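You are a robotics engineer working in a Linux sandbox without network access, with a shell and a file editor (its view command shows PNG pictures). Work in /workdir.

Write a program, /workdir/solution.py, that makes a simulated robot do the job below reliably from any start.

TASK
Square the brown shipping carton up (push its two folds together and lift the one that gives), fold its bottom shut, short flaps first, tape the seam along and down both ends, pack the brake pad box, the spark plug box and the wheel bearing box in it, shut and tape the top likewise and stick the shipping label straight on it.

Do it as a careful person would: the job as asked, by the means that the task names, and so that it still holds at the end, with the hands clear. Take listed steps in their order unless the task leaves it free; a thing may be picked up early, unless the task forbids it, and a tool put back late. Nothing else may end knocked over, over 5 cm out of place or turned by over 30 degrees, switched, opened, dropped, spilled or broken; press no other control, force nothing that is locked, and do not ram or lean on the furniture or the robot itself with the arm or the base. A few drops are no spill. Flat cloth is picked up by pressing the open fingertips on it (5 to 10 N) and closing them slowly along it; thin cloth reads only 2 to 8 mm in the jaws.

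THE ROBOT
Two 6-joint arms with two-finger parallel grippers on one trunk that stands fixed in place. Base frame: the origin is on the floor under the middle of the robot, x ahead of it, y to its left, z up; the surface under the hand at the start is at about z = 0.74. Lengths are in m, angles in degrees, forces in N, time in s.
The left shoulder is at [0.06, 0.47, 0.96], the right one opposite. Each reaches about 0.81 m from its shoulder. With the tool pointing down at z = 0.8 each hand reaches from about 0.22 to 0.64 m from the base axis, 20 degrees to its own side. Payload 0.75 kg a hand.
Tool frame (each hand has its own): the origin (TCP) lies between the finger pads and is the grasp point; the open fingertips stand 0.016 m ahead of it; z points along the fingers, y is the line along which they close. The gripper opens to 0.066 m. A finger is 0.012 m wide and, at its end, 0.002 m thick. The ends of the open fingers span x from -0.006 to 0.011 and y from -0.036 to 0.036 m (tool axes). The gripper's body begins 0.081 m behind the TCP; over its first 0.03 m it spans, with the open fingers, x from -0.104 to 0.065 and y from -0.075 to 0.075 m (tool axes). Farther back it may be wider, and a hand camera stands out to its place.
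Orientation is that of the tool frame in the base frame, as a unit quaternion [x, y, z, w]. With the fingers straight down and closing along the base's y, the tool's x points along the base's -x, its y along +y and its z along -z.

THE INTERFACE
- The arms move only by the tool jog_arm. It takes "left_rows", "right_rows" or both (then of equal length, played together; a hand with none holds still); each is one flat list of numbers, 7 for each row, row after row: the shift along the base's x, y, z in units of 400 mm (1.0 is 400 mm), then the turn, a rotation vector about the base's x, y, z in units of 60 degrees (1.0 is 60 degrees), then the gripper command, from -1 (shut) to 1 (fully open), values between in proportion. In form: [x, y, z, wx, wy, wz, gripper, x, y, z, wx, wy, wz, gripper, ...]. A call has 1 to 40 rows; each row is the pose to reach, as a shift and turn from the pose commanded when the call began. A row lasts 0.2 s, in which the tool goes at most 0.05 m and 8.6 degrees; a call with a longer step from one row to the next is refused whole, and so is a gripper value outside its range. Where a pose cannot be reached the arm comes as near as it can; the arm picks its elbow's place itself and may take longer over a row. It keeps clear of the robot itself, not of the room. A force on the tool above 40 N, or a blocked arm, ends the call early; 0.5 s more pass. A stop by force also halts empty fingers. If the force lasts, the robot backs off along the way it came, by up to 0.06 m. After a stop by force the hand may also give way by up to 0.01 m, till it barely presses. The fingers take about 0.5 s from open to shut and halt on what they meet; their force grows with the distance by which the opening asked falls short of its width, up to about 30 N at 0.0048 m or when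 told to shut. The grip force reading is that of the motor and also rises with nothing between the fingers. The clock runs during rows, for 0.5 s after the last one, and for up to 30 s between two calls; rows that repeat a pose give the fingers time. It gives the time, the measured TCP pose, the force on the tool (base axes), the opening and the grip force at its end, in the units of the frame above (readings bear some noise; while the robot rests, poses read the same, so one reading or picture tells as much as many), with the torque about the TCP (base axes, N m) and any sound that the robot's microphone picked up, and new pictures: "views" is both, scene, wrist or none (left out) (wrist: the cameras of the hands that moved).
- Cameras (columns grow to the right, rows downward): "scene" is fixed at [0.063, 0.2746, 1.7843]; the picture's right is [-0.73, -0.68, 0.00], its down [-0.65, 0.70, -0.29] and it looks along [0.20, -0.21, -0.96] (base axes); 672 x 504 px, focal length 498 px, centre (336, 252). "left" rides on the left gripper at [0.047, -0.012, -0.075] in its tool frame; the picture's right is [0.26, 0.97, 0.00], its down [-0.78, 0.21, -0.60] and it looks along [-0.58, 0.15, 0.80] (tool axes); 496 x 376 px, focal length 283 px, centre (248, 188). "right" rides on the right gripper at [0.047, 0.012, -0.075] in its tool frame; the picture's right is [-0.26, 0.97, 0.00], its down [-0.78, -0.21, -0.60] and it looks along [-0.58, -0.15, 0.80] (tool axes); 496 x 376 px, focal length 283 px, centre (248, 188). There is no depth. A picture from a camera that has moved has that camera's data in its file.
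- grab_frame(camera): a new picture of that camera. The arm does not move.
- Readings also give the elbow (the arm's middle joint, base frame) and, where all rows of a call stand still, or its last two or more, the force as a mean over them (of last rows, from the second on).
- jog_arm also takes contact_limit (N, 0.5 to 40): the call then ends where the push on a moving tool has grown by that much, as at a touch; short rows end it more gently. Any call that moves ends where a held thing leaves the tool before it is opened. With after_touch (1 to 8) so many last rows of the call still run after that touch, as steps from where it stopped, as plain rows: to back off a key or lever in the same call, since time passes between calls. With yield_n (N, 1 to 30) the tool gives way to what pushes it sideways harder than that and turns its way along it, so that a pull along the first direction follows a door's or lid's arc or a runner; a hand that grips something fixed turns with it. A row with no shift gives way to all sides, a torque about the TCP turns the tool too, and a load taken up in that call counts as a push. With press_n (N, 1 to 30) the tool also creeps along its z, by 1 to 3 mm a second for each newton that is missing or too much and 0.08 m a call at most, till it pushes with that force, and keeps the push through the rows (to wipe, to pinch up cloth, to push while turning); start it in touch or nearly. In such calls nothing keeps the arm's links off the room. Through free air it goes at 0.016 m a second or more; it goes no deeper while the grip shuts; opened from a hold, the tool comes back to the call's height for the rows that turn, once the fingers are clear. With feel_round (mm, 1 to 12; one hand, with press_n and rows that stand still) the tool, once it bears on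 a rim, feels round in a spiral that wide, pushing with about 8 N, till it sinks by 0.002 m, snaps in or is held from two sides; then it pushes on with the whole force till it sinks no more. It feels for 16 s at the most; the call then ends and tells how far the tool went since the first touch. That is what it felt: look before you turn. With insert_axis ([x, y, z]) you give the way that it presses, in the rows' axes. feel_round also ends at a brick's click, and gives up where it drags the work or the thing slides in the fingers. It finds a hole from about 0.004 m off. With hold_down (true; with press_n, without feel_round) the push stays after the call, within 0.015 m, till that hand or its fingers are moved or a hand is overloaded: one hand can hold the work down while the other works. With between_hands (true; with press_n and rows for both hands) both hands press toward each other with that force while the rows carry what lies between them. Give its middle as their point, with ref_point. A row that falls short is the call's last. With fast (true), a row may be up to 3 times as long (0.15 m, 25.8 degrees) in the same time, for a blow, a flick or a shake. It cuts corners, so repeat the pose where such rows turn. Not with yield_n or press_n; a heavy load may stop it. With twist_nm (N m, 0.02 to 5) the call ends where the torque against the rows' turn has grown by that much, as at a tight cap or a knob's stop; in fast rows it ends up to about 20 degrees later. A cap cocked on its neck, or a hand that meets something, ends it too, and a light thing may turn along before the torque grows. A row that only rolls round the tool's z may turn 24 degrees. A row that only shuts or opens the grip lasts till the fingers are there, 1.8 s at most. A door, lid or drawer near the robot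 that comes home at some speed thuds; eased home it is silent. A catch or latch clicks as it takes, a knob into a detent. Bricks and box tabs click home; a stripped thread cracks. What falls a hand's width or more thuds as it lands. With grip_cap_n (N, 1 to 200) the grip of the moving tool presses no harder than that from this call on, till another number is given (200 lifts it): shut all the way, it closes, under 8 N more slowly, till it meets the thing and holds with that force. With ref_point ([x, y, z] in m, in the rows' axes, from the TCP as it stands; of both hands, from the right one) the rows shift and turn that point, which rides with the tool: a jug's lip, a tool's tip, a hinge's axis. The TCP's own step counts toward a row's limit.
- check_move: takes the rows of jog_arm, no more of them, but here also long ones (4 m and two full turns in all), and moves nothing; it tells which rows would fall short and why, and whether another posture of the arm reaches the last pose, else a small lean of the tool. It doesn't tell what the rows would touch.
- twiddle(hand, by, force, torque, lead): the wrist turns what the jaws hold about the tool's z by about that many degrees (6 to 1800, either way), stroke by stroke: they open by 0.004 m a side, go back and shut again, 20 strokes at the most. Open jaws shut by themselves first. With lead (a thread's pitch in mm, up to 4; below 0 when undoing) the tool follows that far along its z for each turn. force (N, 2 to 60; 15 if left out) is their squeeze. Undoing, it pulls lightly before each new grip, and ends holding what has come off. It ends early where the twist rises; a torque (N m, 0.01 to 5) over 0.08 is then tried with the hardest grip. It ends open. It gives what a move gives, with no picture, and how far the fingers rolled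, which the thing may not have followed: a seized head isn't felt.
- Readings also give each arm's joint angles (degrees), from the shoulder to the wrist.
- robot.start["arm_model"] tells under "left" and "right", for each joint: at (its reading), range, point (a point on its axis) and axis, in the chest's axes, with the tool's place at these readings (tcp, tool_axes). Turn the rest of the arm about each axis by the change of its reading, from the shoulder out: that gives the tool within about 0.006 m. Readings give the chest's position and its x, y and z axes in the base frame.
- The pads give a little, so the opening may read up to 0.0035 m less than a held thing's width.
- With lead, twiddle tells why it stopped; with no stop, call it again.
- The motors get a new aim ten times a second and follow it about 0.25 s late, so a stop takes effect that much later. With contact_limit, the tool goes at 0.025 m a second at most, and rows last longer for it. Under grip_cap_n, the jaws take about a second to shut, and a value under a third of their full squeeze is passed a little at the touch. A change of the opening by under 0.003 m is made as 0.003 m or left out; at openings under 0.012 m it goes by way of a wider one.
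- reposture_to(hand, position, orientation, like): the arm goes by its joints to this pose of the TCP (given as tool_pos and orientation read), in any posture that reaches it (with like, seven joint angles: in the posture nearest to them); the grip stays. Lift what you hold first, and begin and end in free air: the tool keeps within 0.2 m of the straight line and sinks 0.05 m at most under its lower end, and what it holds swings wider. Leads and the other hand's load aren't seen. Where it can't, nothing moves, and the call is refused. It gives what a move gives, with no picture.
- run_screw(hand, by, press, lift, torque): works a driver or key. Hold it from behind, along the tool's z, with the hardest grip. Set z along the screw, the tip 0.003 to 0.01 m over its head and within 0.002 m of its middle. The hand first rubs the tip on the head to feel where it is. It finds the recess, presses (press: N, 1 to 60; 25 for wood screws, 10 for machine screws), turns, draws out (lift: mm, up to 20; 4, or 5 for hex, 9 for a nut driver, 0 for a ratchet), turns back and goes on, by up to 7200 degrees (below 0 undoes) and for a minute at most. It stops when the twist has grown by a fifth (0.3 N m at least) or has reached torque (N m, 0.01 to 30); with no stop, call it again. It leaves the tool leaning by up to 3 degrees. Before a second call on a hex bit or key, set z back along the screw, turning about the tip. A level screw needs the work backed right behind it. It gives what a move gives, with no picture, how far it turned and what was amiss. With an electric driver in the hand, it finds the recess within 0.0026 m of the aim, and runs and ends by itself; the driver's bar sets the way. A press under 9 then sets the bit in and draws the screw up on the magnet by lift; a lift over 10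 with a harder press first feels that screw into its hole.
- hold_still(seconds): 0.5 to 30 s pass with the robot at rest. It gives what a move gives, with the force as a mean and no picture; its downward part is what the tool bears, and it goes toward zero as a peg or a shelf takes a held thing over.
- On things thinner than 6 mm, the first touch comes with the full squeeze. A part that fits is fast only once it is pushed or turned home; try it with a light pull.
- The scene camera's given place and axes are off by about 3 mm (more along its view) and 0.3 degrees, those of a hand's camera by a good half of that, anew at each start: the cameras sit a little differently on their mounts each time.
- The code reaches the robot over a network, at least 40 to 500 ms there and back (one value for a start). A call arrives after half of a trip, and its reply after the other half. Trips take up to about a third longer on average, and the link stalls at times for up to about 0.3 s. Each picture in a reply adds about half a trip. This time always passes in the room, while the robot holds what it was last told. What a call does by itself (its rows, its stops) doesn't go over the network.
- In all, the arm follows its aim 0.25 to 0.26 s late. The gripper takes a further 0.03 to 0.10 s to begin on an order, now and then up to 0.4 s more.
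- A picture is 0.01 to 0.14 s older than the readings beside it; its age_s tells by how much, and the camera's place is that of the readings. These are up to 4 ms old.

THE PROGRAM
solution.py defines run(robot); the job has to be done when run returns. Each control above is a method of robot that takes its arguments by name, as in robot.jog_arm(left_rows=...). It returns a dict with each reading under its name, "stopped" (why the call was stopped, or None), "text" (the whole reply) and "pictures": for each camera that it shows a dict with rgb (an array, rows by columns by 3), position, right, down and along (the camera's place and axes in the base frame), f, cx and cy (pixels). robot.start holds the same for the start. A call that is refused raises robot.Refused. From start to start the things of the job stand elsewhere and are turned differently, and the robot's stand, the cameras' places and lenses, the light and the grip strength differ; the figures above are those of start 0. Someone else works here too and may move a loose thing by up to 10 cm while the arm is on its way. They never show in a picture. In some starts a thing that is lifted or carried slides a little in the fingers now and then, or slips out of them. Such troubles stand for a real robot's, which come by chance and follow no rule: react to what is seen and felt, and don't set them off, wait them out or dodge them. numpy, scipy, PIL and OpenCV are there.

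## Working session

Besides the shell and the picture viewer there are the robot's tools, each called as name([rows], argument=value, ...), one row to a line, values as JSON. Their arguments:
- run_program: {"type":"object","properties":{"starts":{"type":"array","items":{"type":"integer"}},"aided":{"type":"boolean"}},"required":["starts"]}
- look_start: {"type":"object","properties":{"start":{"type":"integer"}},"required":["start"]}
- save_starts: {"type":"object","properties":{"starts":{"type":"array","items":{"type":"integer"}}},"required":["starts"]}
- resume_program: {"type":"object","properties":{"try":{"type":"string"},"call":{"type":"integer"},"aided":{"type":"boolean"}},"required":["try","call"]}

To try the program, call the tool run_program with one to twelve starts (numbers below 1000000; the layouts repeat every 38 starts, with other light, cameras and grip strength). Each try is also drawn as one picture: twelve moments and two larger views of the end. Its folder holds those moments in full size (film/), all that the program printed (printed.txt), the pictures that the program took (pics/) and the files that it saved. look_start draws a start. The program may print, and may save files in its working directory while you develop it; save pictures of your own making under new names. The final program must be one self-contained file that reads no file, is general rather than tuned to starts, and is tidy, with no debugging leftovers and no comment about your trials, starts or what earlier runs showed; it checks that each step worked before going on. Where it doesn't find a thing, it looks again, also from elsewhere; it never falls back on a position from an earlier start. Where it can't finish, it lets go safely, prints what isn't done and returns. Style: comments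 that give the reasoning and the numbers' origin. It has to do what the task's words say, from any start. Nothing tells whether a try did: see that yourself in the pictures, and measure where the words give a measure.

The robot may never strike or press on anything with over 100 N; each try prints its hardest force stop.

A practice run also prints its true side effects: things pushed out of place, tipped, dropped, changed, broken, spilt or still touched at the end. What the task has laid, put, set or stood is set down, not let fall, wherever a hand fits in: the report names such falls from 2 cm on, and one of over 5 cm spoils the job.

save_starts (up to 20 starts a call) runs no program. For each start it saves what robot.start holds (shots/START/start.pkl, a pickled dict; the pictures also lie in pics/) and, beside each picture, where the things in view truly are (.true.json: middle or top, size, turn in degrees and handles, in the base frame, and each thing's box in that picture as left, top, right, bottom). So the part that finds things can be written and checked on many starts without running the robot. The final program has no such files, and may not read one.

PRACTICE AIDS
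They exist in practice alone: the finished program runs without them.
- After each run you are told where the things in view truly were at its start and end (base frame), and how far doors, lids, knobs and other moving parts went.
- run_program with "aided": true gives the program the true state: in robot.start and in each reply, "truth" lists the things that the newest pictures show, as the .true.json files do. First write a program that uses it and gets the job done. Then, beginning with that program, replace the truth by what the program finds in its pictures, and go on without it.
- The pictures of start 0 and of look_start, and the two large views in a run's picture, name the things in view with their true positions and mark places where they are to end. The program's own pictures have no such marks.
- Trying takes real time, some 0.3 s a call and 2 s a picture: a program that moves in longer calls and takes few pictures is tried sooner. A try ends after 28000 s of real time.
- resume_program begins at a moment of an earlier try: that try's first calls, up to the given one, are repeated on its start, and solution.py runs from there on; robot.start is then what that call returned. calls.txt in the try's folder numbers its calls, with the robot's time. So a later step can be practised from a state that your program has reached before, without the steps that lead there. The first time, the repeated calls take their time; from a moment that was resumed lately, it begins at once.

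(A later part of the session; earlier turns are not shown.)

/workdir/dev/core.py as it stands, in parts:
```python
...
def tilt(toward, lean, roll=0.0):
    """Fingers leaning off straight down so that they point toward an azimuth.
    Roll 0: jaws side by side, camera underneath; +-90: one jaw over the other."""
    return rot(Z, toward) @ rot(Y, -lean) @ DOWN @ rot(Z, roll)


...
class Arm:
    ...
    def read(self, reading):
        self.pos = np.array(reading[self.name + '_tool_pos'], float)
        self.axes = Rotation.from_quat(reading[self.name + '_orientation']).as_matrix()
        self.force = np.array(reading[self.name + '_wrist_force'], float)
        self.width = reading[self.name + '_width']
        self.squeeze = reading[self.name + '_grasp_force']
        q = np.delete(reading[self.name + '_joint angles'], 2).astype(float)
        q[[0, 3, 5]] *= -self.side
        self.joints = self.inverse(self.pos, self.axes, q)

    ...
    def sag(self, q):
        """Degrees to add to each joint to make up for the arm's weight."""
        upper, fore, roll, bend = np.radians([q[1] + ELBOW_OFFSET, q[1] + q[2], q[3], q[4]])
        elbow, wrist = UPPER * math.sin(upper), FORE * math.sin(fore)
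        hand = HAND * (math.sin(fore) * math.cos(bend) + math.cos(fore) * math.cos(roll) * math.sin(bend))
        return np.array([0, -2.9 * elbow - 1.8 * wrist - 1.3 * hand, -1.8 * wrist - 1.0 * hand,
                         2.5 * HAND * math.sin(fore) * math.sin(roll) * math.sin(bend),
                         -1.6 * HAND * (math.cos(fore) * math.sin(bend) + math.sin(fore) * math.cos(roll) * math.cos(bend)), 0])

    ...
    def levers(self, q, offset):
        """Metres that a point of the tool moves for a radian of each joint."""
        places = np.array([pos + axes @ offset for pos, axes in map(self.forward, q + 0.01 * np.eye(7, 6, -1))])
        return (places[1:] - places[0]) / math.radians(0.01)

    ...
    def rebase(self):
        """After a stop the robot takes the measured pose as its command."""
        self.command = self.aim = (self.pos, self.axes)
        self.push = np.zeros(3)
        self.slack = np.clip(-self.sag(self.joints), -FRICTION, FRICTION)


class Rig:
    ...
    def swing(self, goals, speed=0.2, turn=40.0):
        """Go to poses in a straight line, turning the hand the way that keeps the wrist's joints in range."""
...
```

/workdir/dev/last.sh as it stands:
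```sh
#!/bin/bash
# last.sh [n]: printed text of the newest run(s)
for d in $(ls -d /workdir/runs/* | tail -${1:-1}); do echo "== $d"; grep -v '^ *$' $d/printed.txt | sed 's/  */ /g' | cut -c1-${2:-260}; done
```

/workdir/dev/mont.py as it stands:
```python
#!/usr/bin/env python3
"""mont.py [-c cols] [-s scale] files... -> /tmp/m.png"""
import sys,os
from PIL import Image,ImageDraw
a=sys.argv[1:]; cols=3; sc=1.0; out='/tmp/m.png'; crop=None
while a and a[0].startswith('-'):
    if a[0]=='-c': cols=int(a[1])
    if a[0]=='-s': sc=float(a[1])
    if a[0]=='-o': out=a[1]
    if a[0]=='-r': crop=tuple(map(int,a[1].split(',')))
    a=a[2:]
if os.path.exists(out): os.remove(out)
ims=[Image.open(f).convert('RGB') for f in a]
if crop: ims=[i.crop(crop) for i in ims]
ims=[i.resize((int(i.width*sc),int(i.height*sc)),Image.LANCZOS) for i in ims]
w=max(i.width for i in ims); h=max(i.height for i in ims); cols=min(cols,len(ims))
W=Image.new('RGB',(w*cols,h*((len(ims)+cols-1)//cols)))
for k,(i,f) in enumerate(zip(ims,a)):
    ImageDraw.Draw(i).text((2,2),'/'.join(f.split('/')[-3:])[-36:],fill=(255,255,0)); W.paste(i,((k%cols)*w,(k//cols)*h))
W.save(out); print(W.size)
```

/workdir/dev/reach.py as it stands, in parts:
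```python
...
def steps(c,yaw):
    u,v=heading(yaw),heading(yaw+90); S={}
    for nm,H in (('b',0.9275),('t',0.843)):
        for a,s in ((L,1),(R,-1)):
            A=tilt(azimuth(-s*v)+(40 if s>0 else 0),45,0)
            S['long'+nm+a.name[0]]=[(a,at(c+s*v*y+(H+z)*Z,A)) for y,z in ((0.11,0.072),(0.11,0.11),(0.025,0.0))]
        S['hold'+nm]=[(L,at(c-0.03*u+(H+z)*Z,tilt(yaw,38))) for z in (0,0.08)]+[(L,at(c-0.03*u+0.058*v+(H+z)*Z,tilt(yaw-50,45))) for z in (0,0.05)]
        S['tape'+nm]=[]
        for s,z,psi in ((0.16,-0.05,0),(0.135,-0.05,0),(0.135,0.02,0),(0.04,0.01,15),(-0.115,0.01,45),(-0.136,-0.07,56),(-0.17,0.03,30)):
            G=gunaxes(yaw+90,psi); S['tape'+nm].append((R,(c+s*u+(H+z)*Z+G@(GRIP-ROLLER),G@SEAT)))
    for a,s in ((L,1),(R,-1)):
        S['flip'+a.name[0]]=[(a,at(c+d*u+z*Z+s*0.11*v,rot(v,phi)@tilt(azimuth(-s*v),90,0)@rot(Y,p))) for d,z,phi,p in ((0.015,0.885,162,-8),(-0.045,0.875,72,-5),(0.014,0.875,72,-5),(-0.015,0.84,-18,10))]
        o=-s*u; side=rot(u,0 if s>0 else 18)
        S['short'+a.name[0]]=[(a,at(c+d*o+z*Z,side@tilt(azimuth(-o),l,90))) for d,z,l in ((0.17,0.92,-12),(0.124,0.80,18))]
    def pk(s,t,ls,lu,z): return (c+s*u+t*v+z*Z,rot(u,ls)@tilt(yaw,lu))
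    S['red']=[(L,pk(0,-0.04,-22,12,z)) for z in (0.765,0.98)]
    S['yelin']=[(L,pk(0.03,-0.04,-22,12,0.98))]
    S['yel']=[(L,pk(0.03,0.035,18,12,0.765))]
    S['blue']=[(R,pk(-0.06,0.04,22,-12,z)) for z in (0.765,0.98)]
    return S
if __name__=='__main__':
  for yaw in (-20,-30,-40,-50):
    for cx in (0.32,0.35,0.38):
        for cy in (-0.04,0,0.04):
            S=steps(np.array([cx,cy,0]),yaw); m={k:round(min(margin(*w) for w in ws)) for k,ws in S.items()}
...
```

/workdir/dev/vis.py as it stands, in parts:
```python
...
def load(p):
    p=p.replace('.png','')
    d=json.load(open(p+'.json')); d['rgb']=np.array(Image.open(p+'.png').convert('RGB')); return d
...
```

resume_program(try="049_start14", call=238, aided=true)

```text
start 14: the program ran to its end; ended at 542 s after 87 calls; force stops 7, the hardest at 62 N; side effects: sp pads is still touched; picture: runs/056_start14/film.png
truly, at the start (base frame, m): brown shipping carton middle [0.408, 0.105, 0.742], turned -90.0 degrees; brake pad box middle [0.298, 0.289, 0.755], turned -132.0 degrees; brown shipping carton inside top [0.363, 0.105, 0.828], turned -90.0 degrees; spark plug box middle [0.37, 0.435, 0.752], turned 118.0 degrees; wheel bearing box middle [0.273, -0.29, 0.752], turned -84.0 degrees; shipping label middle [0.493, 0.355, 0.815], turned -90.0 degrees; brown shipping carton back bottom flap middle [0.314, -0.065, 0.752], turned to 0.0 degrees (shut 90.0, open 0.0); label feeder middle [0.519, 0.355, 0.777], turned -90.0 degrees; brown shipping carton back wall middle [0.408, -0.065, 0.752], turned to 178.0 degrees (shut 90.0, open 0.0); brown shipping carton front bottom flap middle [0.314, 0.105, 0.742], turned to 0.0 degrees (shut 90.0, open 0.0); brown shipping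 carton left bottom flap middle [0.318, 0.14, 0.749], turned to 0.0 degrees (shut 90.0, open 0.0); brown shipping carton left wall middle [0.408, 0.14, 0.749], turned to 2.0 degrees (shut 90.0, open 0.0); brown shipping carton back top flap middle [0.502, -0.065, 0.752], turned to 0.0 degrees (shut 90.0, open 0.0); brown shipping carton front top flap middle [0.502, 0.105, 0.742], turned to 0.0 degrees (shut 90.0, open 0.0); brown shipping carton left top flap middle [0.498, 0.14, 0.749], turned to 0.0 degrees (shut 90.0, open 0.0); red tape gun middle [0.432, -0.331, 0.769], turned 10.0 degrees
truly, at the end (base frame, m): brown shipping carton middle [0.349, -0.217, 0.916], turned -169.0 degrees; brake pad box middle [0.254, -0.126, 0.91], turned -171.0 degrees; brown shipping carton inside top [0.357, -0.261, 0.829], turned -169.0 degrees; spark plug box middle [0.29, 0.05, 0.752], turned 146.0 degrees; wheel bearing box middle [0.266, -0.315, 0.752], turned -80.0 degrees; shipping label middle [0.493, 0.355, 0.815], turned -90.0 degrees; brown shipping carton front top flap middle [0.332, -0.128, 0.899], turned to 22.1 degrees (shut 90.0, open 0.0); brown shipping carton right top flap middle [0.209, -0.153, 0.828], turned to -0.0 degrees (shut 90.0, open 0.0); brown shipping carton right wall middle [0.226, -0.241, 0.829], turned to 87.7 degrees (shut 90.0, open 0.0); brown shipping carton front bottom flap middle [0.358, -0.267, 0.873], turned to 90.0 degrees (shut 90.0, open 0.0); brown shipping carton back top flap middle [0.325, -0.127, 0.742], turned to 1.3 degrees (shut 90.0, open 0.0); brown shipping carton left top flap middle [0.447, -0.107, 0.828], turned to 1.4 degrees (shut 90.0, open 0.0); brown shipping carton back bottom flap middle [0.352, -0.269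, 0.786], turned to 90.0 degrees (shut 90.0, open 0.0); brown shipping carton back wall middle [0.343, -0.219, 0.742], turned to 92.3 degrees (shut 90.0, open 0.0); red tape gun middle [0.436, -0.326, 0.769], turned 15.0 degrees
truly, parts that move: brown shipping carton back bottom flap turns from 90 (shut) to 0 (open) degrees: 0 at the start, 0 to 90.3 on the way, 90 at the end; brown shipping carton back wall turns from 90 (shut) to 0 (open) degrees: 178 at the start, 92.1 to 178 on the way, 92.3 at the end; brown shipping carton front bottom flap turns from 90 (shut) to 0 (open) degrees: 0 at the start, 0 to 90.2 on the way, 90 at the end; brown shipping carton left bottom flap turns from 90 (shut) to 0 (open) degrees: 0 at the start, 0 to 90.1 on the way, 89.9 at the end; brown shipping carton left wall turns from 90 (shut) to 0 (open) degrees: 2 at the start, 2 to 87.9 on the way, 87.9 at the end; brown shipping carton back top flap turns from 90 (shut) to 0 (open) degrees: 0 at the start, 0 to 4.7 on the way, 1.3 at the end; brown shipping carton front top flap turns from 90 (shut) to 0 (open) degrees: 0 at the start, -7 to 40.6 on the way, 22.1 at the end; brown shipping carton left top flap turns from 90 (shut) to 0 (open) degrees: 0 at the start, 0 to 1.4 on the way, 1.4 at the end
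```

```bash
cd /workdir; dev/last.sh 1 330; d=$(ls -d runs/* | tail -1); tail -1 $d/calls.txt; python dev/mont.py -c 4 -s 0.75 $(ls $d/pics/*_left.png $d/pics/*_right.png | grep -v /000_)
```

```text
== /workdir/runs/056_start14
 t 391.4 ang 87.7 [0.341, -0.106, 0.876] yaw -37.0 tilt 90 {'back bot': 90.3, 'front bot': 90.2, 'front top': 2.2, 'left bot': 90.1, 'right bot': 90.0} 
[-24.5648 60.3234 39.3106 -76.0318 96.0169 -59.8347] [ 48.2808 6.1448 149.1683 -3.1648 -60.3967 162.9194]
REMARK 434.5 ["right hand out of reach, approached as far as the arm can: row 6 (row 6: the arm would meet the robot's body; short by 0.006 m and 0.0 degrees)"]
REMARK 435.4 ["right hand out of reach, approached as far as the arm can: row 1 (row 1: the arm would meet the robot's body; short by 0.006 m and 1.0 degrees)"]
REMARK 437.2 ['heard: thud']
CLIP 10 ('right', array([ 36., -18., 121., 179., -67., -153.]))
REMARK 439.8 ["right hand out of reach, approached as far as the arm can: row 9 (row 9: the arm can't take that pose from this posture; short by 0.005 m and 2.0 degrees)"]
[-23.115 18.5408 97.3408 -58.234 86.5859 94.3798] [ 56.9304 -20.139 142.0173 57.218 -4.7547 -61.6157]
 t 439.8 ang 87.7 [0.275, -0.083, 0.837] yaw 147.0 tilt 92 {'back bot': 90.2, 'front bot': 90.2, 'front top': 1.4, 'left bot': 89.9} 
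[ 0.3185 -0.008 0. ] -33.0
spark 0.0431 10.6
 l lag [ 1 -1 -1] F [ 0 0 -4] tip [0.3709 0.4343 0.9628][-3.9 -1.1 1.9]
 l lag [0 0 0] F [ 0 11 1] tip [0.3041 0.0488 0.9748][-67. 36. 52. 17. 103. -34.]
 t 459.8 ang 87.7 [0.262, -0.151, 0.835] yaw 144.0 tilt 81 {'back top': 2.7, 'front top': 1.5, 'right top': 1.6} [('spark plug box', [0.299, 0.048, 0.975], 147.0, 18)]
 l lag [15 4 12] F [ 6 5 15] tip [0.3088 0.0444 0.8972]
 l lag [11 -4 11] F [5 0 9] tip [0.3117 0.0487 0.8565]
 l lag [ 4 -1 1] F [1 0 0] tip [0.3059 0.0539 0.8059]
 l lag [-8 -6 0] F [2 0 3] tip [0.2937 0.0483 0.7584]
 t 468.0 ang 87.9 [0.321, -0.203, 0.916] yaw 146.0 tilt 180 {'right top': 1.3} [('spark plug box', [0.289, 0.049, 0.759], 146.0, 17)]
 t 477.5 ang 87.9 [0.313, -0.212, 0.916] yaw 149.0 tilt 180 {'right top': 1.3} [('brake pad box', [0.298, 0.289, 0.755], -132.0, 0), ('spark plug box', [0.29, 0.05, 0.752], 146.0, 0), ('wheel bearing box', [0.27, -0.293, 0.752], -83.0, 0)]
 t 477.5 ang 87.9 [0.313, -0.212, 0.916] yaw 149.0 tilt 180 {'right top': 1.3} 
[ 0.31 -0.2105 0. ] -31.0
brake 0.0513 10.6
 l lag [ 0 -1 -4] F [ 0 0 -4] tip [0.2984 0.2884 0.9596][0.1 0.3 2.6]
 l lag [0 0 0] F [7 0 4] tip [ 0.2757 -0.1188 0.9439][-64. 58. 18. -16. 91. -38.]
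 t 494.4 ang 87.9 [0.313, -0.212, 0.916] yaw 149.0 tilt 180 {'front bot': 90.1, 'right top': 1.3} [('brake pad box', [0.276, -0.117, 0.954], 150.0, 22)]
REMARK 496.2 ['left hand out of reach, approached as far as the arm can: row 3 (row 3: the arm is stretched; short by 0.007 m and 0.0 degrees)']
 l lag [0 0 0] F [4 7 4] tip [ 0.2747 -0.1211 0.9375]
CLIP 3 ('left', array([-68., 71., 12., -16., 85., -37.]))
REMARK 498.8 ['left hand out of reach, approached as far as the arm can: row 9 (row 9: the arm would meet the other arm; short by 0.007 m and 0.0 degrees)']
 l lag [0 0 0] F [ 5 6 24] tip [ 0.2749 -0.142 0.9186]
CLIP 8 ('left', array([-68., 73., 12., -16., 83., -37.]))
REMARK 499.6 ['left hand out of reach, approached as far as the arm can: row 1 (row 1: the arm would meet the other arm; short by 0.005 m and 0.0 degrees)']
 l lag [0 0 0] F [ 4 10 24] tip [ 0.2746 -0.1419 0.918 ]
CLIP 13 ('left', array([-67., 74., 12., -16., 81., -36.]))
REMARK 500.5 ['left hand out of reach, approached as far as the arm can: row 1 (row 1: the arm would meet the other arm; short by 0.009 m and 1.0 degrees)']
 l lag [0 0 0] F [ 4 11 23] tip [ 0.2746 -0.1419 0.9176]
 t 500.5 ang 87.8 [0.311, -0.224, 0.916] yaw 148.0 tilt 180 {'front bot': 90.1, 'front top': 19.4, 'right top': 1.3} [('brake pad box', [0.276, -0.139, 0.932], 148.0, 19)]
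CLIP 11 ('left', array([-67., 76., 12., -16., 81., -35.]))
REMARK 503.4 ['left hand out of reach, approached as far as the arm can: row 1 (row 1: the arm would meet the other arm; short by 0.014 m and 1.0 degrees)']
REMARK 505.1 ['stopped in row 4 (left hand): the force on the tool passed its limit at 62 N (the readings are from after the stop) (hand on the other arm); the commanded pose is now the measured one']
 t 505.1 ang 87.8 [0.315, -0.203, 0.916] yaw 173.0 tilt 179 {'back top': 1.3, 'front bot': 90.1, 'front top': 24.6} [('brake pad box', [0.251, -0.109, 0.917], 171.0, 26), ('spark plug box', [0.29, 0.05, 0.752], 146.0, 0), ('wheel bearing box', [0.264, -0.303, 0.752], -88.0, 0)]
 t 505.1 ang 87.8 [0.315, -0.203, 0.916] yaw 173.0 tilt 179 {'back top': 1.3, 'front bot': 90.1, 'front top': 24.6} 
[ 0.312 -0.204 0. ] -7.0
REMARK 506.5 ["right hand out of reach, approached as far as the arm can: row 1 (row 1: the arm can't take that pose from this posture; short by 0.005 m and 2.0 degrees)"]
CLIP 3 ('right', array([ 43., 4., 138., 179., -33., -146.]))
REMARK 507.7 ["right hand out of reach, approached as far as the arm can: row 1 (row 1: the arm can't take that pose from this posture; short by 0.026 m and 7.0 degrees)"]
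CLIP 7 ('right', array([ 44., 10., 139., 178., -25., -146.]))
REMARK 510.8 ['stopped in row 10 (right hand): the force on the tool passed its limit at 49 N (the readings are from after the stop) (hand on the other arm); the commanded pose is now the measured one']
wheel 0.0477 11.9
CLIP 7 ('right', array([ 49., -19., 127., 179., -56., -149.]))
REMARK 514.6 ['stopped in row 5 (right hand): the force on the tool passed its limit at 50 N (the readings are from after the stop) (hand on the other arm); the commanded pose is now the measured one']
 r lag [0 0 0] F [1 2 2] tip [ 0.2229 -0.1359 0.9937][ 0.4 1.3 -0.7]
 r lag [0 0 0] F [-4 -3 -2] tip [ 0.3614 -0.1815 0.973 ][ 36. 3. 102. -163. -62. 36.]
 t 521.9 ang 87.8 [0.307, -0.226, 0.915] yaw -177.0 tilt 180 {'back top': 1.2, 'front bot': 90.1, 'front top': 22.8} 
 r lag [ 2 13 31] F [-8 -6 38] tip [ 0.3657 -0.1693 0.9168]
REMARK 526.0 ['stopped in row 3 (right hand): the force on the tool passed its limit at 41 N (the readings are from after the stop); the commanded pose is now the measured one']
 r lag [0 0 0] F [0 0 2] tip [ 0.3725 -0.1662 0.9178]
REMARK 528.1 ['stopped in row 8 (right hand): the force on the tool passed its limit at 43 N (the readings are from after the stop); the commanded pose is now the measured one']
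 r lag [0 0 0] F [0 0 2] tip [ 0.3853 -0.1552 0.9176]
REMARK 530.3 ['stopped in row 8 (right hand): the force on the tool passed its limit at 42 N (the readings are from after the stop); the commanded pose is now the measured one']
 r lag [0 0 0] F [0 1 2] tip [ 0.3953 -0.1448 0.9175]
 t 530.3 ang 87.7 [0.347, -0.198, 0.919] yaw -168.0 tilt 175 {'back top': 4.6, 'front bot': 90.0, 'front top': 21.9, 'left top': 1.4} 
REMARK 533.6 ['stopped in row 5 (right hand): the force on the tool passed its limit at 46 N (the readings are from after the stop); the commanded pose is now the measured one']
CLIP 2 ('right', array([ 30., -14., 117., 180., -77., -150.]))
 t 541.4 ang 87.7 [0.349, -0.217, 0.916] yaw -169.0 tilt 179 {'back top': 1.3, 'front bot': 90.0, 'front top': 22.1, 'left top': 1.4} [('brake pad box', [0.254, -0.126, 0.91], -171.0, 23), ('spark plug box', [0.29, 0.05, 0.752], 146.0, 0), ('wheel bearing box', [0.266, -0.315, 0.752], -80.0, 0)]
325 541.6 s grab_frame
(1488, 846)
```

View /tmp/m.png

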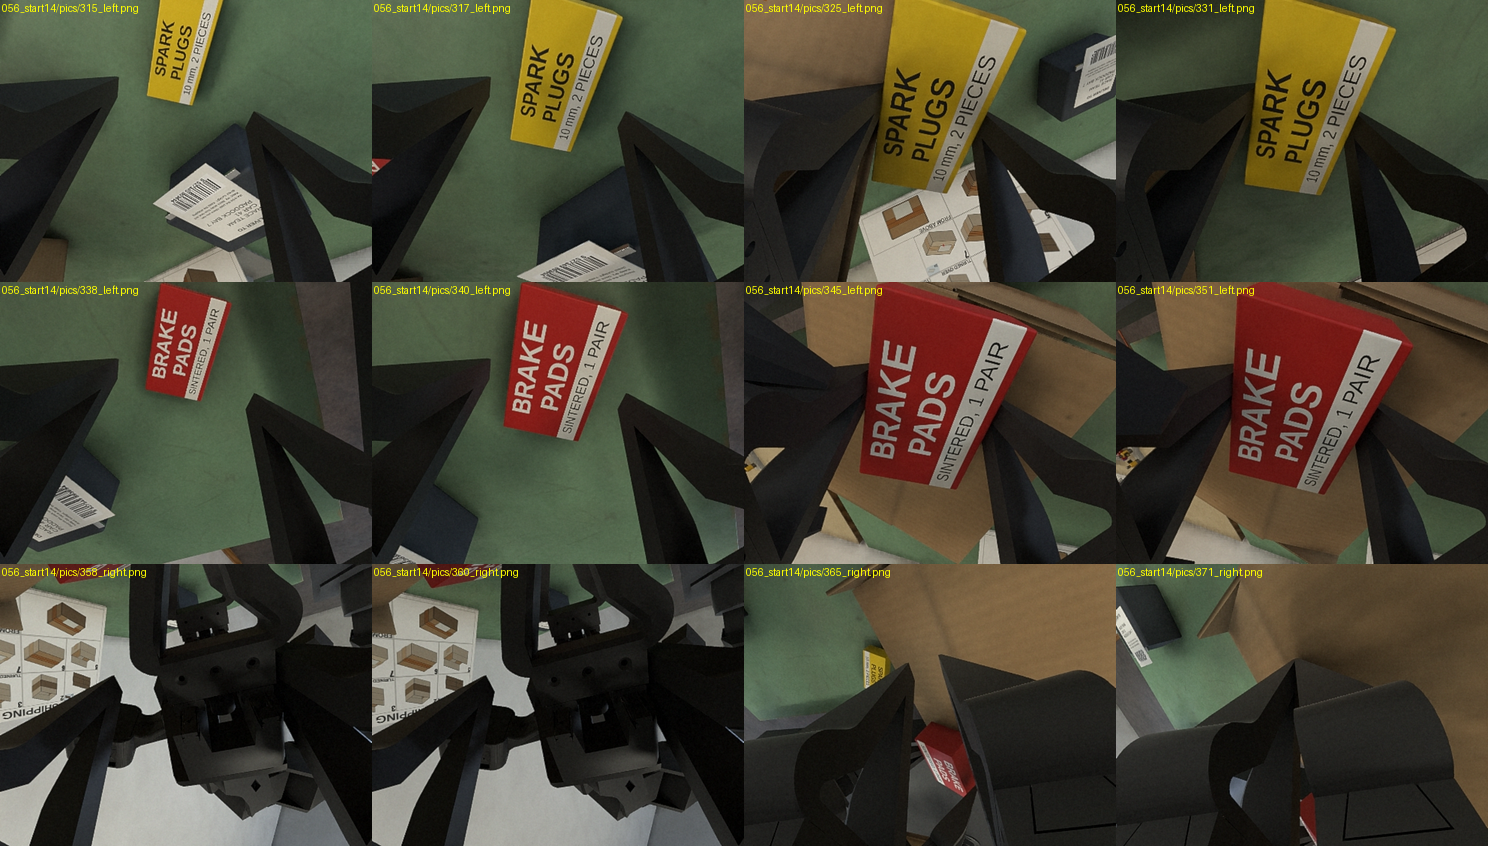

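```bash
cd /workdir
grep -h "left the tool" runs/04[5-9]*/printed.txt | cut -c1-400 | head; grep -h -o "REMARK [0-9.]* .*" runs/*/printed.txt | sed 's/REMARK [0-9.]* //; s/[0-9]\+\(\.[0-9]\+\)\?/N/g' | sort | uniq -c | sort -rn | cut -c1-230 | head -30; sed -i 's/for yaw in (-20,-30,-40,-50)/for yaw in (-10,-15,-20)/; s/for cx in (0.32,0.35,0.38)/for cx in (0.34,0.36)/; s/for cy in (-0.04,0,0.04)/for cy in (-0.02,0,0.02)/; s/S\[.yelin.\]=.*/S["yel"]=[(L,pk(-0.048,0.022,20,0,z)) for z in (0.78,0.985)]/; /S\[.yel.\]=\[(L,pk(0.03/d; s/pk(0,-0.04,-22,12,z)/pk(0,-0.022,-20,0,z)/; s/pk(-0.06,0.04,22,-12,z)/pk(0.048,0.022,20,0,z)/; s/0 if s>0 else 18/0 if s>0 else 12/; s/0.80,18)/0.80,14)/' dev/reach.py; python dev/reach.py | tr -d "'(" | sed 's/), / /g'
```

```text
REMARK 322.4 ['heard: snap', 'stopped in row 12 (left hand): the held thing left the tool; the commanded pose is now the measured one']
     13 ['left hand out of reach, approached as far as the arm can: row N (row N: joint N at its end (N is at the shoulder); short by N m and N degrees)']
     10 ['heard: rip']
      7 ['stopped in row N (right hand): the force on the tool passed its limit at N N (the readings are from after the stop); the commanded pose is now the measured one']
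      4 ['left hand out of reach, approached as far as the arm can: row N (row N: the arm would meet the other arm; short by N m and N degrees)']
      3 ['stopped in row N (right hand): the force on the tool passed its limit at N N (the readings are from after the stop) (hand on the other arm); the commanded pose is now the measured one']
      3 ['stopped in row N (left hand): the arm was blocked; the commanded pose is now the measured one']
      3 ["right hand out of reach, approached as far as the arm can: row N (row N: the arm can't take that pose from this posture; short by N m and N degrees)"]
      2 ['stopped in row N (left hand): the force on the tool passed its limit at N N (the readings are from after the stop) (hand on the other arm); the commanded pose is now the measured one']
      2 ['left hand out of reach, approached as far as the arm can: row N (row N: the arm is stretched; short by N m and N degrees)']
      2 ['heard: snap']
      2 ['heard: rip, rip']
      2 ["right hand out of reach, approached as far as the arm can: row N (row N: the arm would meet the robot's body; short by N m and N degrees)"]
      1 ['stopped in row N (left hand): the force on the tool passed its limit at N N (the readings are from after the stop); the commanded pose is now the measured one']
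      1 ['heard: thud']
      1 ['heard: snap', 'stopped in row N (left hand): the held thing left the tool; the commanded pose is now the measured one']
      1 ['heard: rip, rip, rip, rip']
-10 0.34 -0.02 [-13, yel 13, shortr 14, tapeb 29, red)]
-10 0.34 0 [0, shortr 4, tapeb 4, yel 34, blue)]
-10 0.34 0.02 [-16, shortr -6, tapeb 19, blue 21, yel)]
-10 0.36 -0.02 [-21, yel -3, shortr -1, tapeb 19, red)]
-10 0.36 0 [-16, shortr -10, tapeb -4, yel 22, blue)]
-10 0.36 0.02 [-29, shortr -20, tapeb 8, blue 13, yel)]
-15 0.34 -0.02 [-8, yel 26, red 27, shortr 30, flipr)]
-15 0.34 0 [9, yel 14, shortr 21, tapeb 39, blue)]
-15 0.34 0.02 [1, shortr 11, tapeb 24, blue 26, yel)]
-15 0.36 -0.02 [-16, yel 12, shortr 16, red 16, tapeb)]
-15 0.36 0 [-1, shortr 1, yel 7, tapeb 28, blue)]
-15 0.36 0.02 [-16, shortr -3, tapeb 13, blue 18, yel)]
-20 0.34 -0.02 [-3, yel 24, red 27, flipr 42, shortr)]
-20 0.34 0 [15, yel 29, shortr 37, flipr 37, tapeb)]
-20 0.34 0.02 [16, shortr 27, tapeb 29, blue 32, yel)]
-20 0.36 -0.02 [-10, yel 13, red 26, shortr 32, tapeb)]
-20 0.36 0 [7, yel 14, shortr 23, tapeb 28, red)]
-20 0.36 0.02 [1, shortr 13, tapeb 18, blue 23, yel)]
```

```bash
mkdir -p /workdir/src; cd /workdir/src; cat > p1_arms.py <<'E'
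import math
import re
from collections import namedtuple

import cv2
import numpy as np
from scipy import ndimage, optimize
from scipy.spatial.transform import Rotation

X, Y, Z = np.eye(3)
TABLE = 0.74
OPEN = 0.066


class Trouble(Exception):
    """A step did not go as it should."""


class Halted(Trouble):
    """The robot ended a move early."""


# ------------------------------------------------------------------ geometry

def unit(v):
    return np.asarray(v, float) / np.linalg.norm(v)


def rot(axis, degrees):
    return Rotation.from_rotvec(unit(axis) * math.radians(degrees)).as_matrix()


def sin(degrees):
    return math.sin(math.radians(degrees))


def cos(degrees):
    return math.cos(math.radians(degrees))


def heading(degrees):
    return np.array([cos(degrees), sin(degrees), 0.0])


def azimuth(v):
    return math.degrees(math.atan2(v[1], v[0]))


def wrap(degrees, period=360.0):
    return (degrees + period / 2) % period - period / 2


def turn_between(a, b):
    """Rotation vector, in degrees, that takes orientation a to b."""
    return np.degrees(Rotation.from_matrix(b @ a.T).as_rotvec())


def turned(axes, by):
    return Rotation.from_rotvec(np.radians(by)).as_matrix() @ axes


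DOWN = np.diag([-1.0, 1.0, -1.0])
TIP = np.array([0.0, 0.0, 0.0155])      # the ends of the shut fingers, in the tool frame


def tilt(toward, lean, roll=0.0):
    """Fingers leaning off straight down so that they point toward an azimuth.
    Roll 0: jaws side by side, camera underneath; +-90: one jaw over the other."""
    return rot(Z, toward) @ rot(Y, -lean) @ DOWN @ rot(Z, roll)


def at(point, axes, offset=TIP):
    """The tool pose that puts a point of the tool at a place."""
    return np.asarray(point, float) - axes @ offset, axes


def jaw(axes, toward, back=0.0):
    """The tool-frame place of the end of that open finger which lies toward a direction;
    with back, of a point that far up its outer face, which slopes by 24 degrees."""
    return np.array([0, (OPEN / 2 + 0.445 * back) * np.sign(axes[:, 1] @ toward), TIP[2] - back])


# ------------------------------------------------------------------ the arms

# Link lengths and joint ranges as robot.start["arm_model"] gives them.
UPPER, FORE, HAND, ELBOW_OFFSET = 0.3059, 0.300, 0.1998, 11.31
JOINT_RANGE = np.array([[-175, 175], [-104, 70], [2, 178], [-175, 175], [-105, 126], [-175, 175]])
# How far each joint stays behind its command by friction (degrees) and how far it gives
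# (degrees per N m). These and the weights in Arm.sag are fitted to the joints' readings.
FRICTION = np.array([0.27, 0.50, 0.42, 0.11, 0.11, 0.28])
SOFTNESS = np.array([0.82, 0.30, 0.30, 0.75, 0.30, 2.0])


def joint_room(q):
    return np.minimum(q - JOINT_RANGE[:, 0], JOINT_RANGE[:, 1] - q).min()


class Arm:
    """One arm's readings, and a model of it that tells which command brings the tool to a pose
    with a given push. The joints are so soft (up to 6 mm for each newton) that a push is best
    made by adding the joints' give to the command."""

    def __init__(self, name, reading):
        self.name = name
        self.side = 1 if name == 'left' else -1
        self.shoulder = np.array([0.06, 0.47 * self.side, 0.96])
        self.read(reading)
        self.grip = self.width
        self.slack = np.zeros(6)
        self.push = np.zeros(3)         # the force that the tool is to exert,
        self.contact = TIP              # at this point of the tool
        self.load, self.load_at = 0.0, np.zeros(3)
        self.holding = False
        self.learn()

    def read(self, reading):
        self.pos = np.array(reading[self.name + '_tool_pos'], float)
        self.axes = Rotation.from_quat(reading[self.name + '_orientation']).as_matrix()
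        self.force = np.array(reading[self.name + '_wrist_force'], float)
        self.width = reading[self.name + '_width']
        q = np.delete(reading[self.name + '_joint angles'], 2).astype(float)
        q[[0, 3, 5]] *= -self.side      # the left arm counts its rolling joints the other way
        self.joints = self.inverse(self.pos, self.axes, q)

    def point(self):
        return self.pos + self.axes @ self.contact

    def lag(self):
        """How far the contact point stays behind its aim."""
        return self.aim[0] + self.aim[1] @ self.contact - self.point()

    def forward(self, q):
        waist = rot(Z, q[0])
        fore = waist @ rot(Y, q[1] + q[2])
        axes = fore @ rot(Z, q[3]) @ rot(Y, q[4]) @ rot(Z, q[5])
        elbow = self.shoulder + UPPER * (waist @ rot(Y, q[1] + ELBOW_OFFSET))[:, 2]
        return elbow + FORE * fore[:, 2] + HAND * axes[:, 2], axes

    def inverse(self, pos, axes, near=None):
        w = pos - HAND * axes[:, 2] - self.shoulder
        d = min(np.linalg.norm(w), UPPER + FORE - 1e-6)
        waist = azimuth(w)
        pitch = math.degrees(math.atan2(math.hypot(w[0], w[1]), w[2]))
        upper = pitch - math.degrees(math.acos((UPPER ** 2 + d * d - FORE ** 2) / (2 * UPPER * d)))
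        fore = pitch + math.degrees(math.acos((FORE ** 2 + d * d - UPPER ** 2) / (2 * FORE * d)))
        m = (rot(Z, waist) @ rot(Y, fore)).T @ axes
        wrist = np.degrees([math.atan2(m[1, 2], m[0, 2]), math.acos(np.clip(m[2, 2], -1, 1)),
                            math.atan2(m[2, 1], -m[2, 0])])
        if near is not None:            # the wrist reaches each orientation in two ways
            both = [near[3:] + wrap(c - near[3:]) for c in (wrist, wrist * [1, -1, 1] + [180, 0, 180])]
            wrist = min(both, key=lambda c: np.abs(c - near[3:]).sum())
        return np.r_[waist, upper - ELBOW_OFFSET, fore - upper + ELBOW_OFFSET, wrist]

    def posture(self, poses):
        """The joint angles for the first of these poses from which the arm can follow them all,
        and the room in degrees that is left to the joints' ends on the way."""
        q = self.inverse(*poses[0][:2])
        choices = []
        for first in (q, np.r_[q[:3], wrap(q[3:] * [1, -1, 1] + [180, 0, 180])]):
            now, room = first, np.inf
            for pose in poses:
                now = self.inverse(*pose[:2], now)
                room = min(room, joint_room(now))
            choices.append((first, room))
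        return min(choices, key=lambda c: abs(c[0][3]) + 50 * max(0, 8 - c[1]))

    def sag(self, q):
        """Degrees to add to each joint to make up for the arm's weight."""
        upper, fore, roll, bend = q[1] + ELBOW_OFFSET, q[1] + q[2], q[3], q[4]
        elbow, wrist = UPPER * sin(upper), FORE * sin(fore)
        hand = HAND * (sin(fore) * cos(bend) + cos(fore) * cos(roll) * sin(bend))
        return np.array([0, -2.9 * elbow - 1.8 * wrist - 1.3 * hand, -1.8 * wrist - 1.0 * hand,
                         2.5 * HAND * sin(fore) * sin(roll) * sin(bend),
                         -1.6 * HAND * (cos(fore) * sin(bend) + sin(fore) * cos(roll) * cos(bend)), 0])

    def levers(self, q, offset):
        """Metres that a point of the tool moves for a radian of each joint."""
        places = np.array([pos + axes @ offset for pos, axes in map(self.forward, q + 0.01 * np.eye(7, 6, -1))])
        return (places[1:] - places[0]) / math.radians(0.01)

    def give(self):
        """Metres that the contact point gives for each newton, as a matrix."""
        levers = self.levers(self.joints, self.contact)
        return levers.T @ np.diag(np.radians(SOFTNESS)) @ levers

    def lead(self, q, slack, push):
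        """The command under which the joints come to rest at q."""
        q = q + self.sag(q) + slack
        if push.any():
            q = q + SOFTNESS * (self.levers(q, self.contact) @ push)
        if self.load:
            q = q + SOFTNESS * self.levers(q, self.load_at)[:, 2] * self.load
        return self.forward(q)

    def steps(self, path):
        """Commands for a dense path of (pos, axes, opening, push)."""
        before, slack, out = self.inverse(*self.aim, self.joints), self.slack, []
        for pos, axes, grip, push in path:
            q = np.clip(self.inverse(pos, axes, before), JOINT_RANGE[:, 0] + 1, JOINT_RANGE[:, 1] - 1)
            if np.abs(q - self.inverse(pos, axes, before)).max() > 1: CLIPS.append((self.name, np.round(self.inverse(pos, axes, before))))  # DEBUG
            slack = np.clip(slack + 15 * (q - before), -FRICTION, FRICTION)
            before = q
            out.append((*self.lead(q, slack, push), grip, push, slack, (pos, axes)))
        return out

    def way_to(self, pos, q):
        """Poses that take the tool to a place in a straight line while the wrist's joints turn
        evenly to those of q. Unlike an even turn of the tool, this can pass a straight wrist."""
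        start = now = self.inverse(*self.aim, self.joints)
        count = math.ceil(max(np.abs(q - start).sum() / 9, np.linalg.norm(pos - self.aim[0]) / 0.04, 1))
        poses = []
        for f in np.arange(1, count + 1) / count:
            even = start + f * (q - start)
            now = even.copy()
            for _ in range(4):
                miss = self.aim[0] + f * (pos - self.aim[0]) - self.forward(now)[0]
                levers = self.levers(now, np.zeros(3))[:3]
                now[:3] += np.degrees(np.linalg.solve(levers @ levers.T + 0.002 * np.eye(3), levers @ miss))
                now = np.clip(now, np.minimum(even, JOINT_RANGE[:, 0] + 20), np.maximum(even, JOINT_RANGE[:, 1] - 20))
            poses.append(self.forward(now))
        return poses

    def learn(self):
        """In free air, whatever is left between aim and reading is an error in the estimate of
        the robot's command, from which all rows count."""
        self.command = self.lead(self.joints, self.slack, self.push)
        self.aim = (self.pos, self.axes)

    def rebase(self):
        """After a stop the robot takes the measured pose as its command."""
        self.command = self.aim = (self.pos, self.axes)
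        self.push = np.zeros(3)
        self.slack = np.clip(-self.sag(self.joints), -FRICTION, FRICTION)


class Rig:
    """Moves both arms along waypoints (pos, axes, opening, push); None keeps a value."""

    def __init__(self, robot):
        self.robot = robot
        self.left, self.right = self.arms = Arm('left', robot.start), Arm('right', robot.start)
        self.heard = []
        self.time = robot.start['time_s']  # DEBUG

    def note(self, reading):
        for arm in self.arms:
            arm.read(reading)
        self.heard += re.findall(r'\w+', ' '.join(re.findall(r'heard: (.*)', reading['text'])))
        self.time = reading['time_s']  # DEBUG
        remark(reading)  # DEBUG

    def move(self, paths, speed=0.15, turn=35.0, touching=False, wait=0, **options):
        paths = {a: [w] if isinstance(w, tuple) else list(w) for a, w in paths.items()}
        dense = {a: [] for a in paths}
        now = {a: (*a.aim, a.grip, a.push) for a in paths}
        for i in range(max(map(len, paths.values()))):
            goal = {a: tuple(old if new is None else np.asarray(new, float)
                             for old, new in zip(now[a], (*w[min(i, len(w) - 1)], None, None, None)))
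                    for a, w in paths.items()}
            turns = {a: turn_between(now[a][1], goal[a][1]) for a in paths}
            seconds = max(max(np.linalg.norm(goal[a][0] - now[a][0]) / speed, np.linalg.norm(turns[a]) / turn,
                              np.linalg.norm(goal[a][3] - now[a][3]) / 15) for a in paths)
            count = max(1, math.ceil(seconds / 0.2 - 1e-6))
            for a in paths:
                for f in np.arange(1, count + 1) / count:
                    pos, grip, push = (now[a][k] + f * (goal[a][k] - now[a][k]) for k in (0, 2, 3))
                    dense[a].append((pos, turned(now[a][1], f * turns[a]), grip, push))
            now = goal
        self.play({a: a.steps(dense[a] + dense[a][-1:] * wait) for a in paths}, options)
        if not touching:
            for a in paths:
                a.learn()

    def play(self, wanted, options):
        clips()  # DEBUG
        steps, last = {a: [] for a in wanted}, {a: a.command for a in wanted}
        for row in zip(*wanted.values()):       # a row may be 0.05 m and 8.6 degrees long
            row = dict(zip(wanted, row))
            turns = {a: turn_between(last[a][1], row[a][1]) for a in row}
            count = max(math.ceil(max(np.linalg.norm(row[a][0] - last[a][0]) / 0.049,
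                                      np.linalg.norm(turns[a]) / 8.5, 0.1)) for a in row)
            for a in row:
                steps[a] += [(last[a][0] + f * (row[a][0] - last[a][0]), turned(last[a][1], f * turns[a]), *row[a][2:])
                             for f in np.arange(1, count + 1) / count]
            last = row
        total, first = len(next(iter(steps.values()))), 0
        while first < total:
            end = first + 1                     # a call takes 40 rows, and turns of under 180 degrees
            while end < min(total, first + 40) and all(
                    np.linalg.norm(turn_between(a.command[1], steps[a][end][1])) < 170 for a in steps):
                end += 1
            rows = {a.name + '_rows': [float(x) for pos, axes, grip, *_ in steps[a][first:end]
                                       for x in (*(pos - a.command[0]) / 0.4, *turn_between(a.command[1], axes) / 60,
                                                 np.clip(2 * grip / OPEN - 1, -1, 1))] for a in steps}
            reading = self.robot.jog_arm(**rows, **options)
            self.note(reading)
            for a in steps:
                pos, axes, a.grip, a.push, a.slack, a.aim = steps[a][end - 1]
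                a.command = (pos, axes)
            if reading['stopped']:
                for a in steps:
                    a.rebase()
                why = str(reading['stopped'])
                if 'left the tool' in why and not any(a.holding and a.name + ' hand' in why for a in steps):
                    row = first + int(re.search(r'row (\d+)', why).group(1)) - 1    # nothing was meant to be held
                    return self.play({a: steps[a][min(row, total - 1):] for a in steps}, options)
                raise Halted(why)
            if 'out of reach' in reading['text']:
                for a in steps:
                    a.push = np.zeros(3)
                    a.learn()
                raise Halted(re.search(r'.*out of reach.*', reading['text']).group())
            first = end

    def travel(self, goals):
        """Go through free air to the first of each arm's poses, in a posture that suits them all."""
        goals = {a: [g] if isinstance(g, tuple) else g for a, g in goals.items()}
        postures = {a: a.posture(g)[0] for a, g in goals.items()}
        self.move({a: [(*pose, *g[0][2:3]) for pose in a.way_to(g[0][0], postures[a])] for a, g in goals.items()},
                  speed=0.25, turn=42)
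        for a, q in postures.items():
            if abs(q[4]) > 15 and abs(a.joints[3] - q[3]) > 90:     # the wrist went round the other way
                print('REPOSTURE', a.name, np.round(a.joints), np.round(q))  # DEBUG
                self.note(self.robot.reposture_to(
                    hand=a.name, position=a.command[0].tolist(), orientation=Rotation.from_matrix(a.command[1]).as_quat().tolist(),
                    like=np.insert(q * [-a.side, 1, 1, -a.side, 1, -a.side], 2, 0).tolist()))
                a.learn()

    def place(self, paths, within=0.0012, **options):
        """Move through free air, and correct until the readings are on the last waypoint."""
        self.move(paths, **options)
        goals = {a: (w if isinstance(w, tuple) else w[-1])[:2] for a, w in paths.items()}
        for _ in range(3):
            off = {a: g for a, g in goals.items() if np.linalg.norm(g[0] - a.pos) > within}
            if off:
                self.move(off)

    def grip(self, arm, opening, newtons=200):
        self.move({arm: (None, None, opening)}, touching=True, wait=6 if newtons < 200 else 4, grip_cap_n=newtons)

    def wait(self, seconds):
        self.note(self.robot.hold_still(seconds=seconds))

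    def look(self, camera='scene'):
        return self.robot.grab_frame(camera=camera)['pictures'][camera]
E
cat > dbg.py <<'E'

# ---- debug helpers
import pickle, traceback
np.set_printoptions(linewidth=200, suppress=True, precision=4)
CLIPS = []
def clips():
    if CLIPS: print('CLIP', len(CLIPS), CLIPS[len(CLIPS) // 2]); CLIPS.clear()
def remark(r):
    rem = [l for l in r['text'].split('\n') if l and not l.startswith(('left_', 'right_', 'chest', 'time_s', 'left joints', 'right joints', 'stops so far', 'heard: rip'))]
    if rem: print('REMARK', r['time_s'], rem)
def short_names(r):
    return {t['name'].replace('brown shipping carton', 'C').replace(' flap', '').replace('bottom', 'bot').replace('C ', ''): t for t in r.get('truth', [])}
def truth(rig, cam='scene'):
    return short_names(rig.robot.grab_frame(camera=cam))
def corner(T):
    for k, f in (('left wall', 0), ('right wall', 0), ('back wall', 1)):
        if k in T: return 180 - T[k]['now'] if f else T[k]['now']
def state(rig, cam='scene', names=(), T=None):
    T = T or truth(rig, cam); c = T.get('C', {})
    print('  t', rig.time, 'ang', corner(T), c.get('centre'), 'yaw', c.get('yaw'), 'tilt', c.get('tilt'), {k: round(v['now']) for k, v in sorted(T.items()) if k.endswith(('top', 'bot')) and abs(v['now']) > 2},
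          [(k[:5], v.get('centre'), v.get('yaw'), v.get('tilt')) for k, v in T.items() if any(n in k for n in names)] or '')
    return T
def show(*arms):
    for a in arms: print(' ', a.name[0], 'lag', np.round(a.lag() * 1000).astype(int), 'F', np.round(a.force).astype(int), 'at', np.round(a.point(), 3), 'q', np.round(a.joints).astype(int), end='')
    print()
def resumed(rig):
    for a in rig.arms:
        if rig.robot.start[a.name + '_grasp_force'] > 8: a.grip = 0
def guarded(f):
    def run(robot):
        try: f(robot)
        except Exception: print(traceback.format_exc()[-900:])
        print('\n' * 3 + ' ' * 3000)
    return run
E
grep -n "stopped" ../runs/048*/calls.txt | head -3; python - <<'E'
import pickle; st=pickle.load(open('/workdir/shots/14/start.pkl','rb')); print(st['stopped'], st['text'][-300:], st['pictures']['scene'].keys())
E
```

```text
None orce: [0.1, -0.1, 0.4]
right_moment: [0.0, 0.03, -0.03]
right_width: 0.066
right_grasp_force: 0.2
right_joint angles: [63.3, 34.2, 0.0, 41.7, 0.1, 105.4, 62.8]
right_elbow: [0.1579, -0.275, 1.1751]
chest position: [0.0, -0.0001, 0.9601]
chest axes: [[1.0, 0.0, 0.0], [0.0, 1.0, 0.0], [0.0, 0.0, 1.0]] dict_keys(['position', 'right', 'down', 'along', 'f', 'cx', 'cy', 'age_s', 'rgb'])
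```

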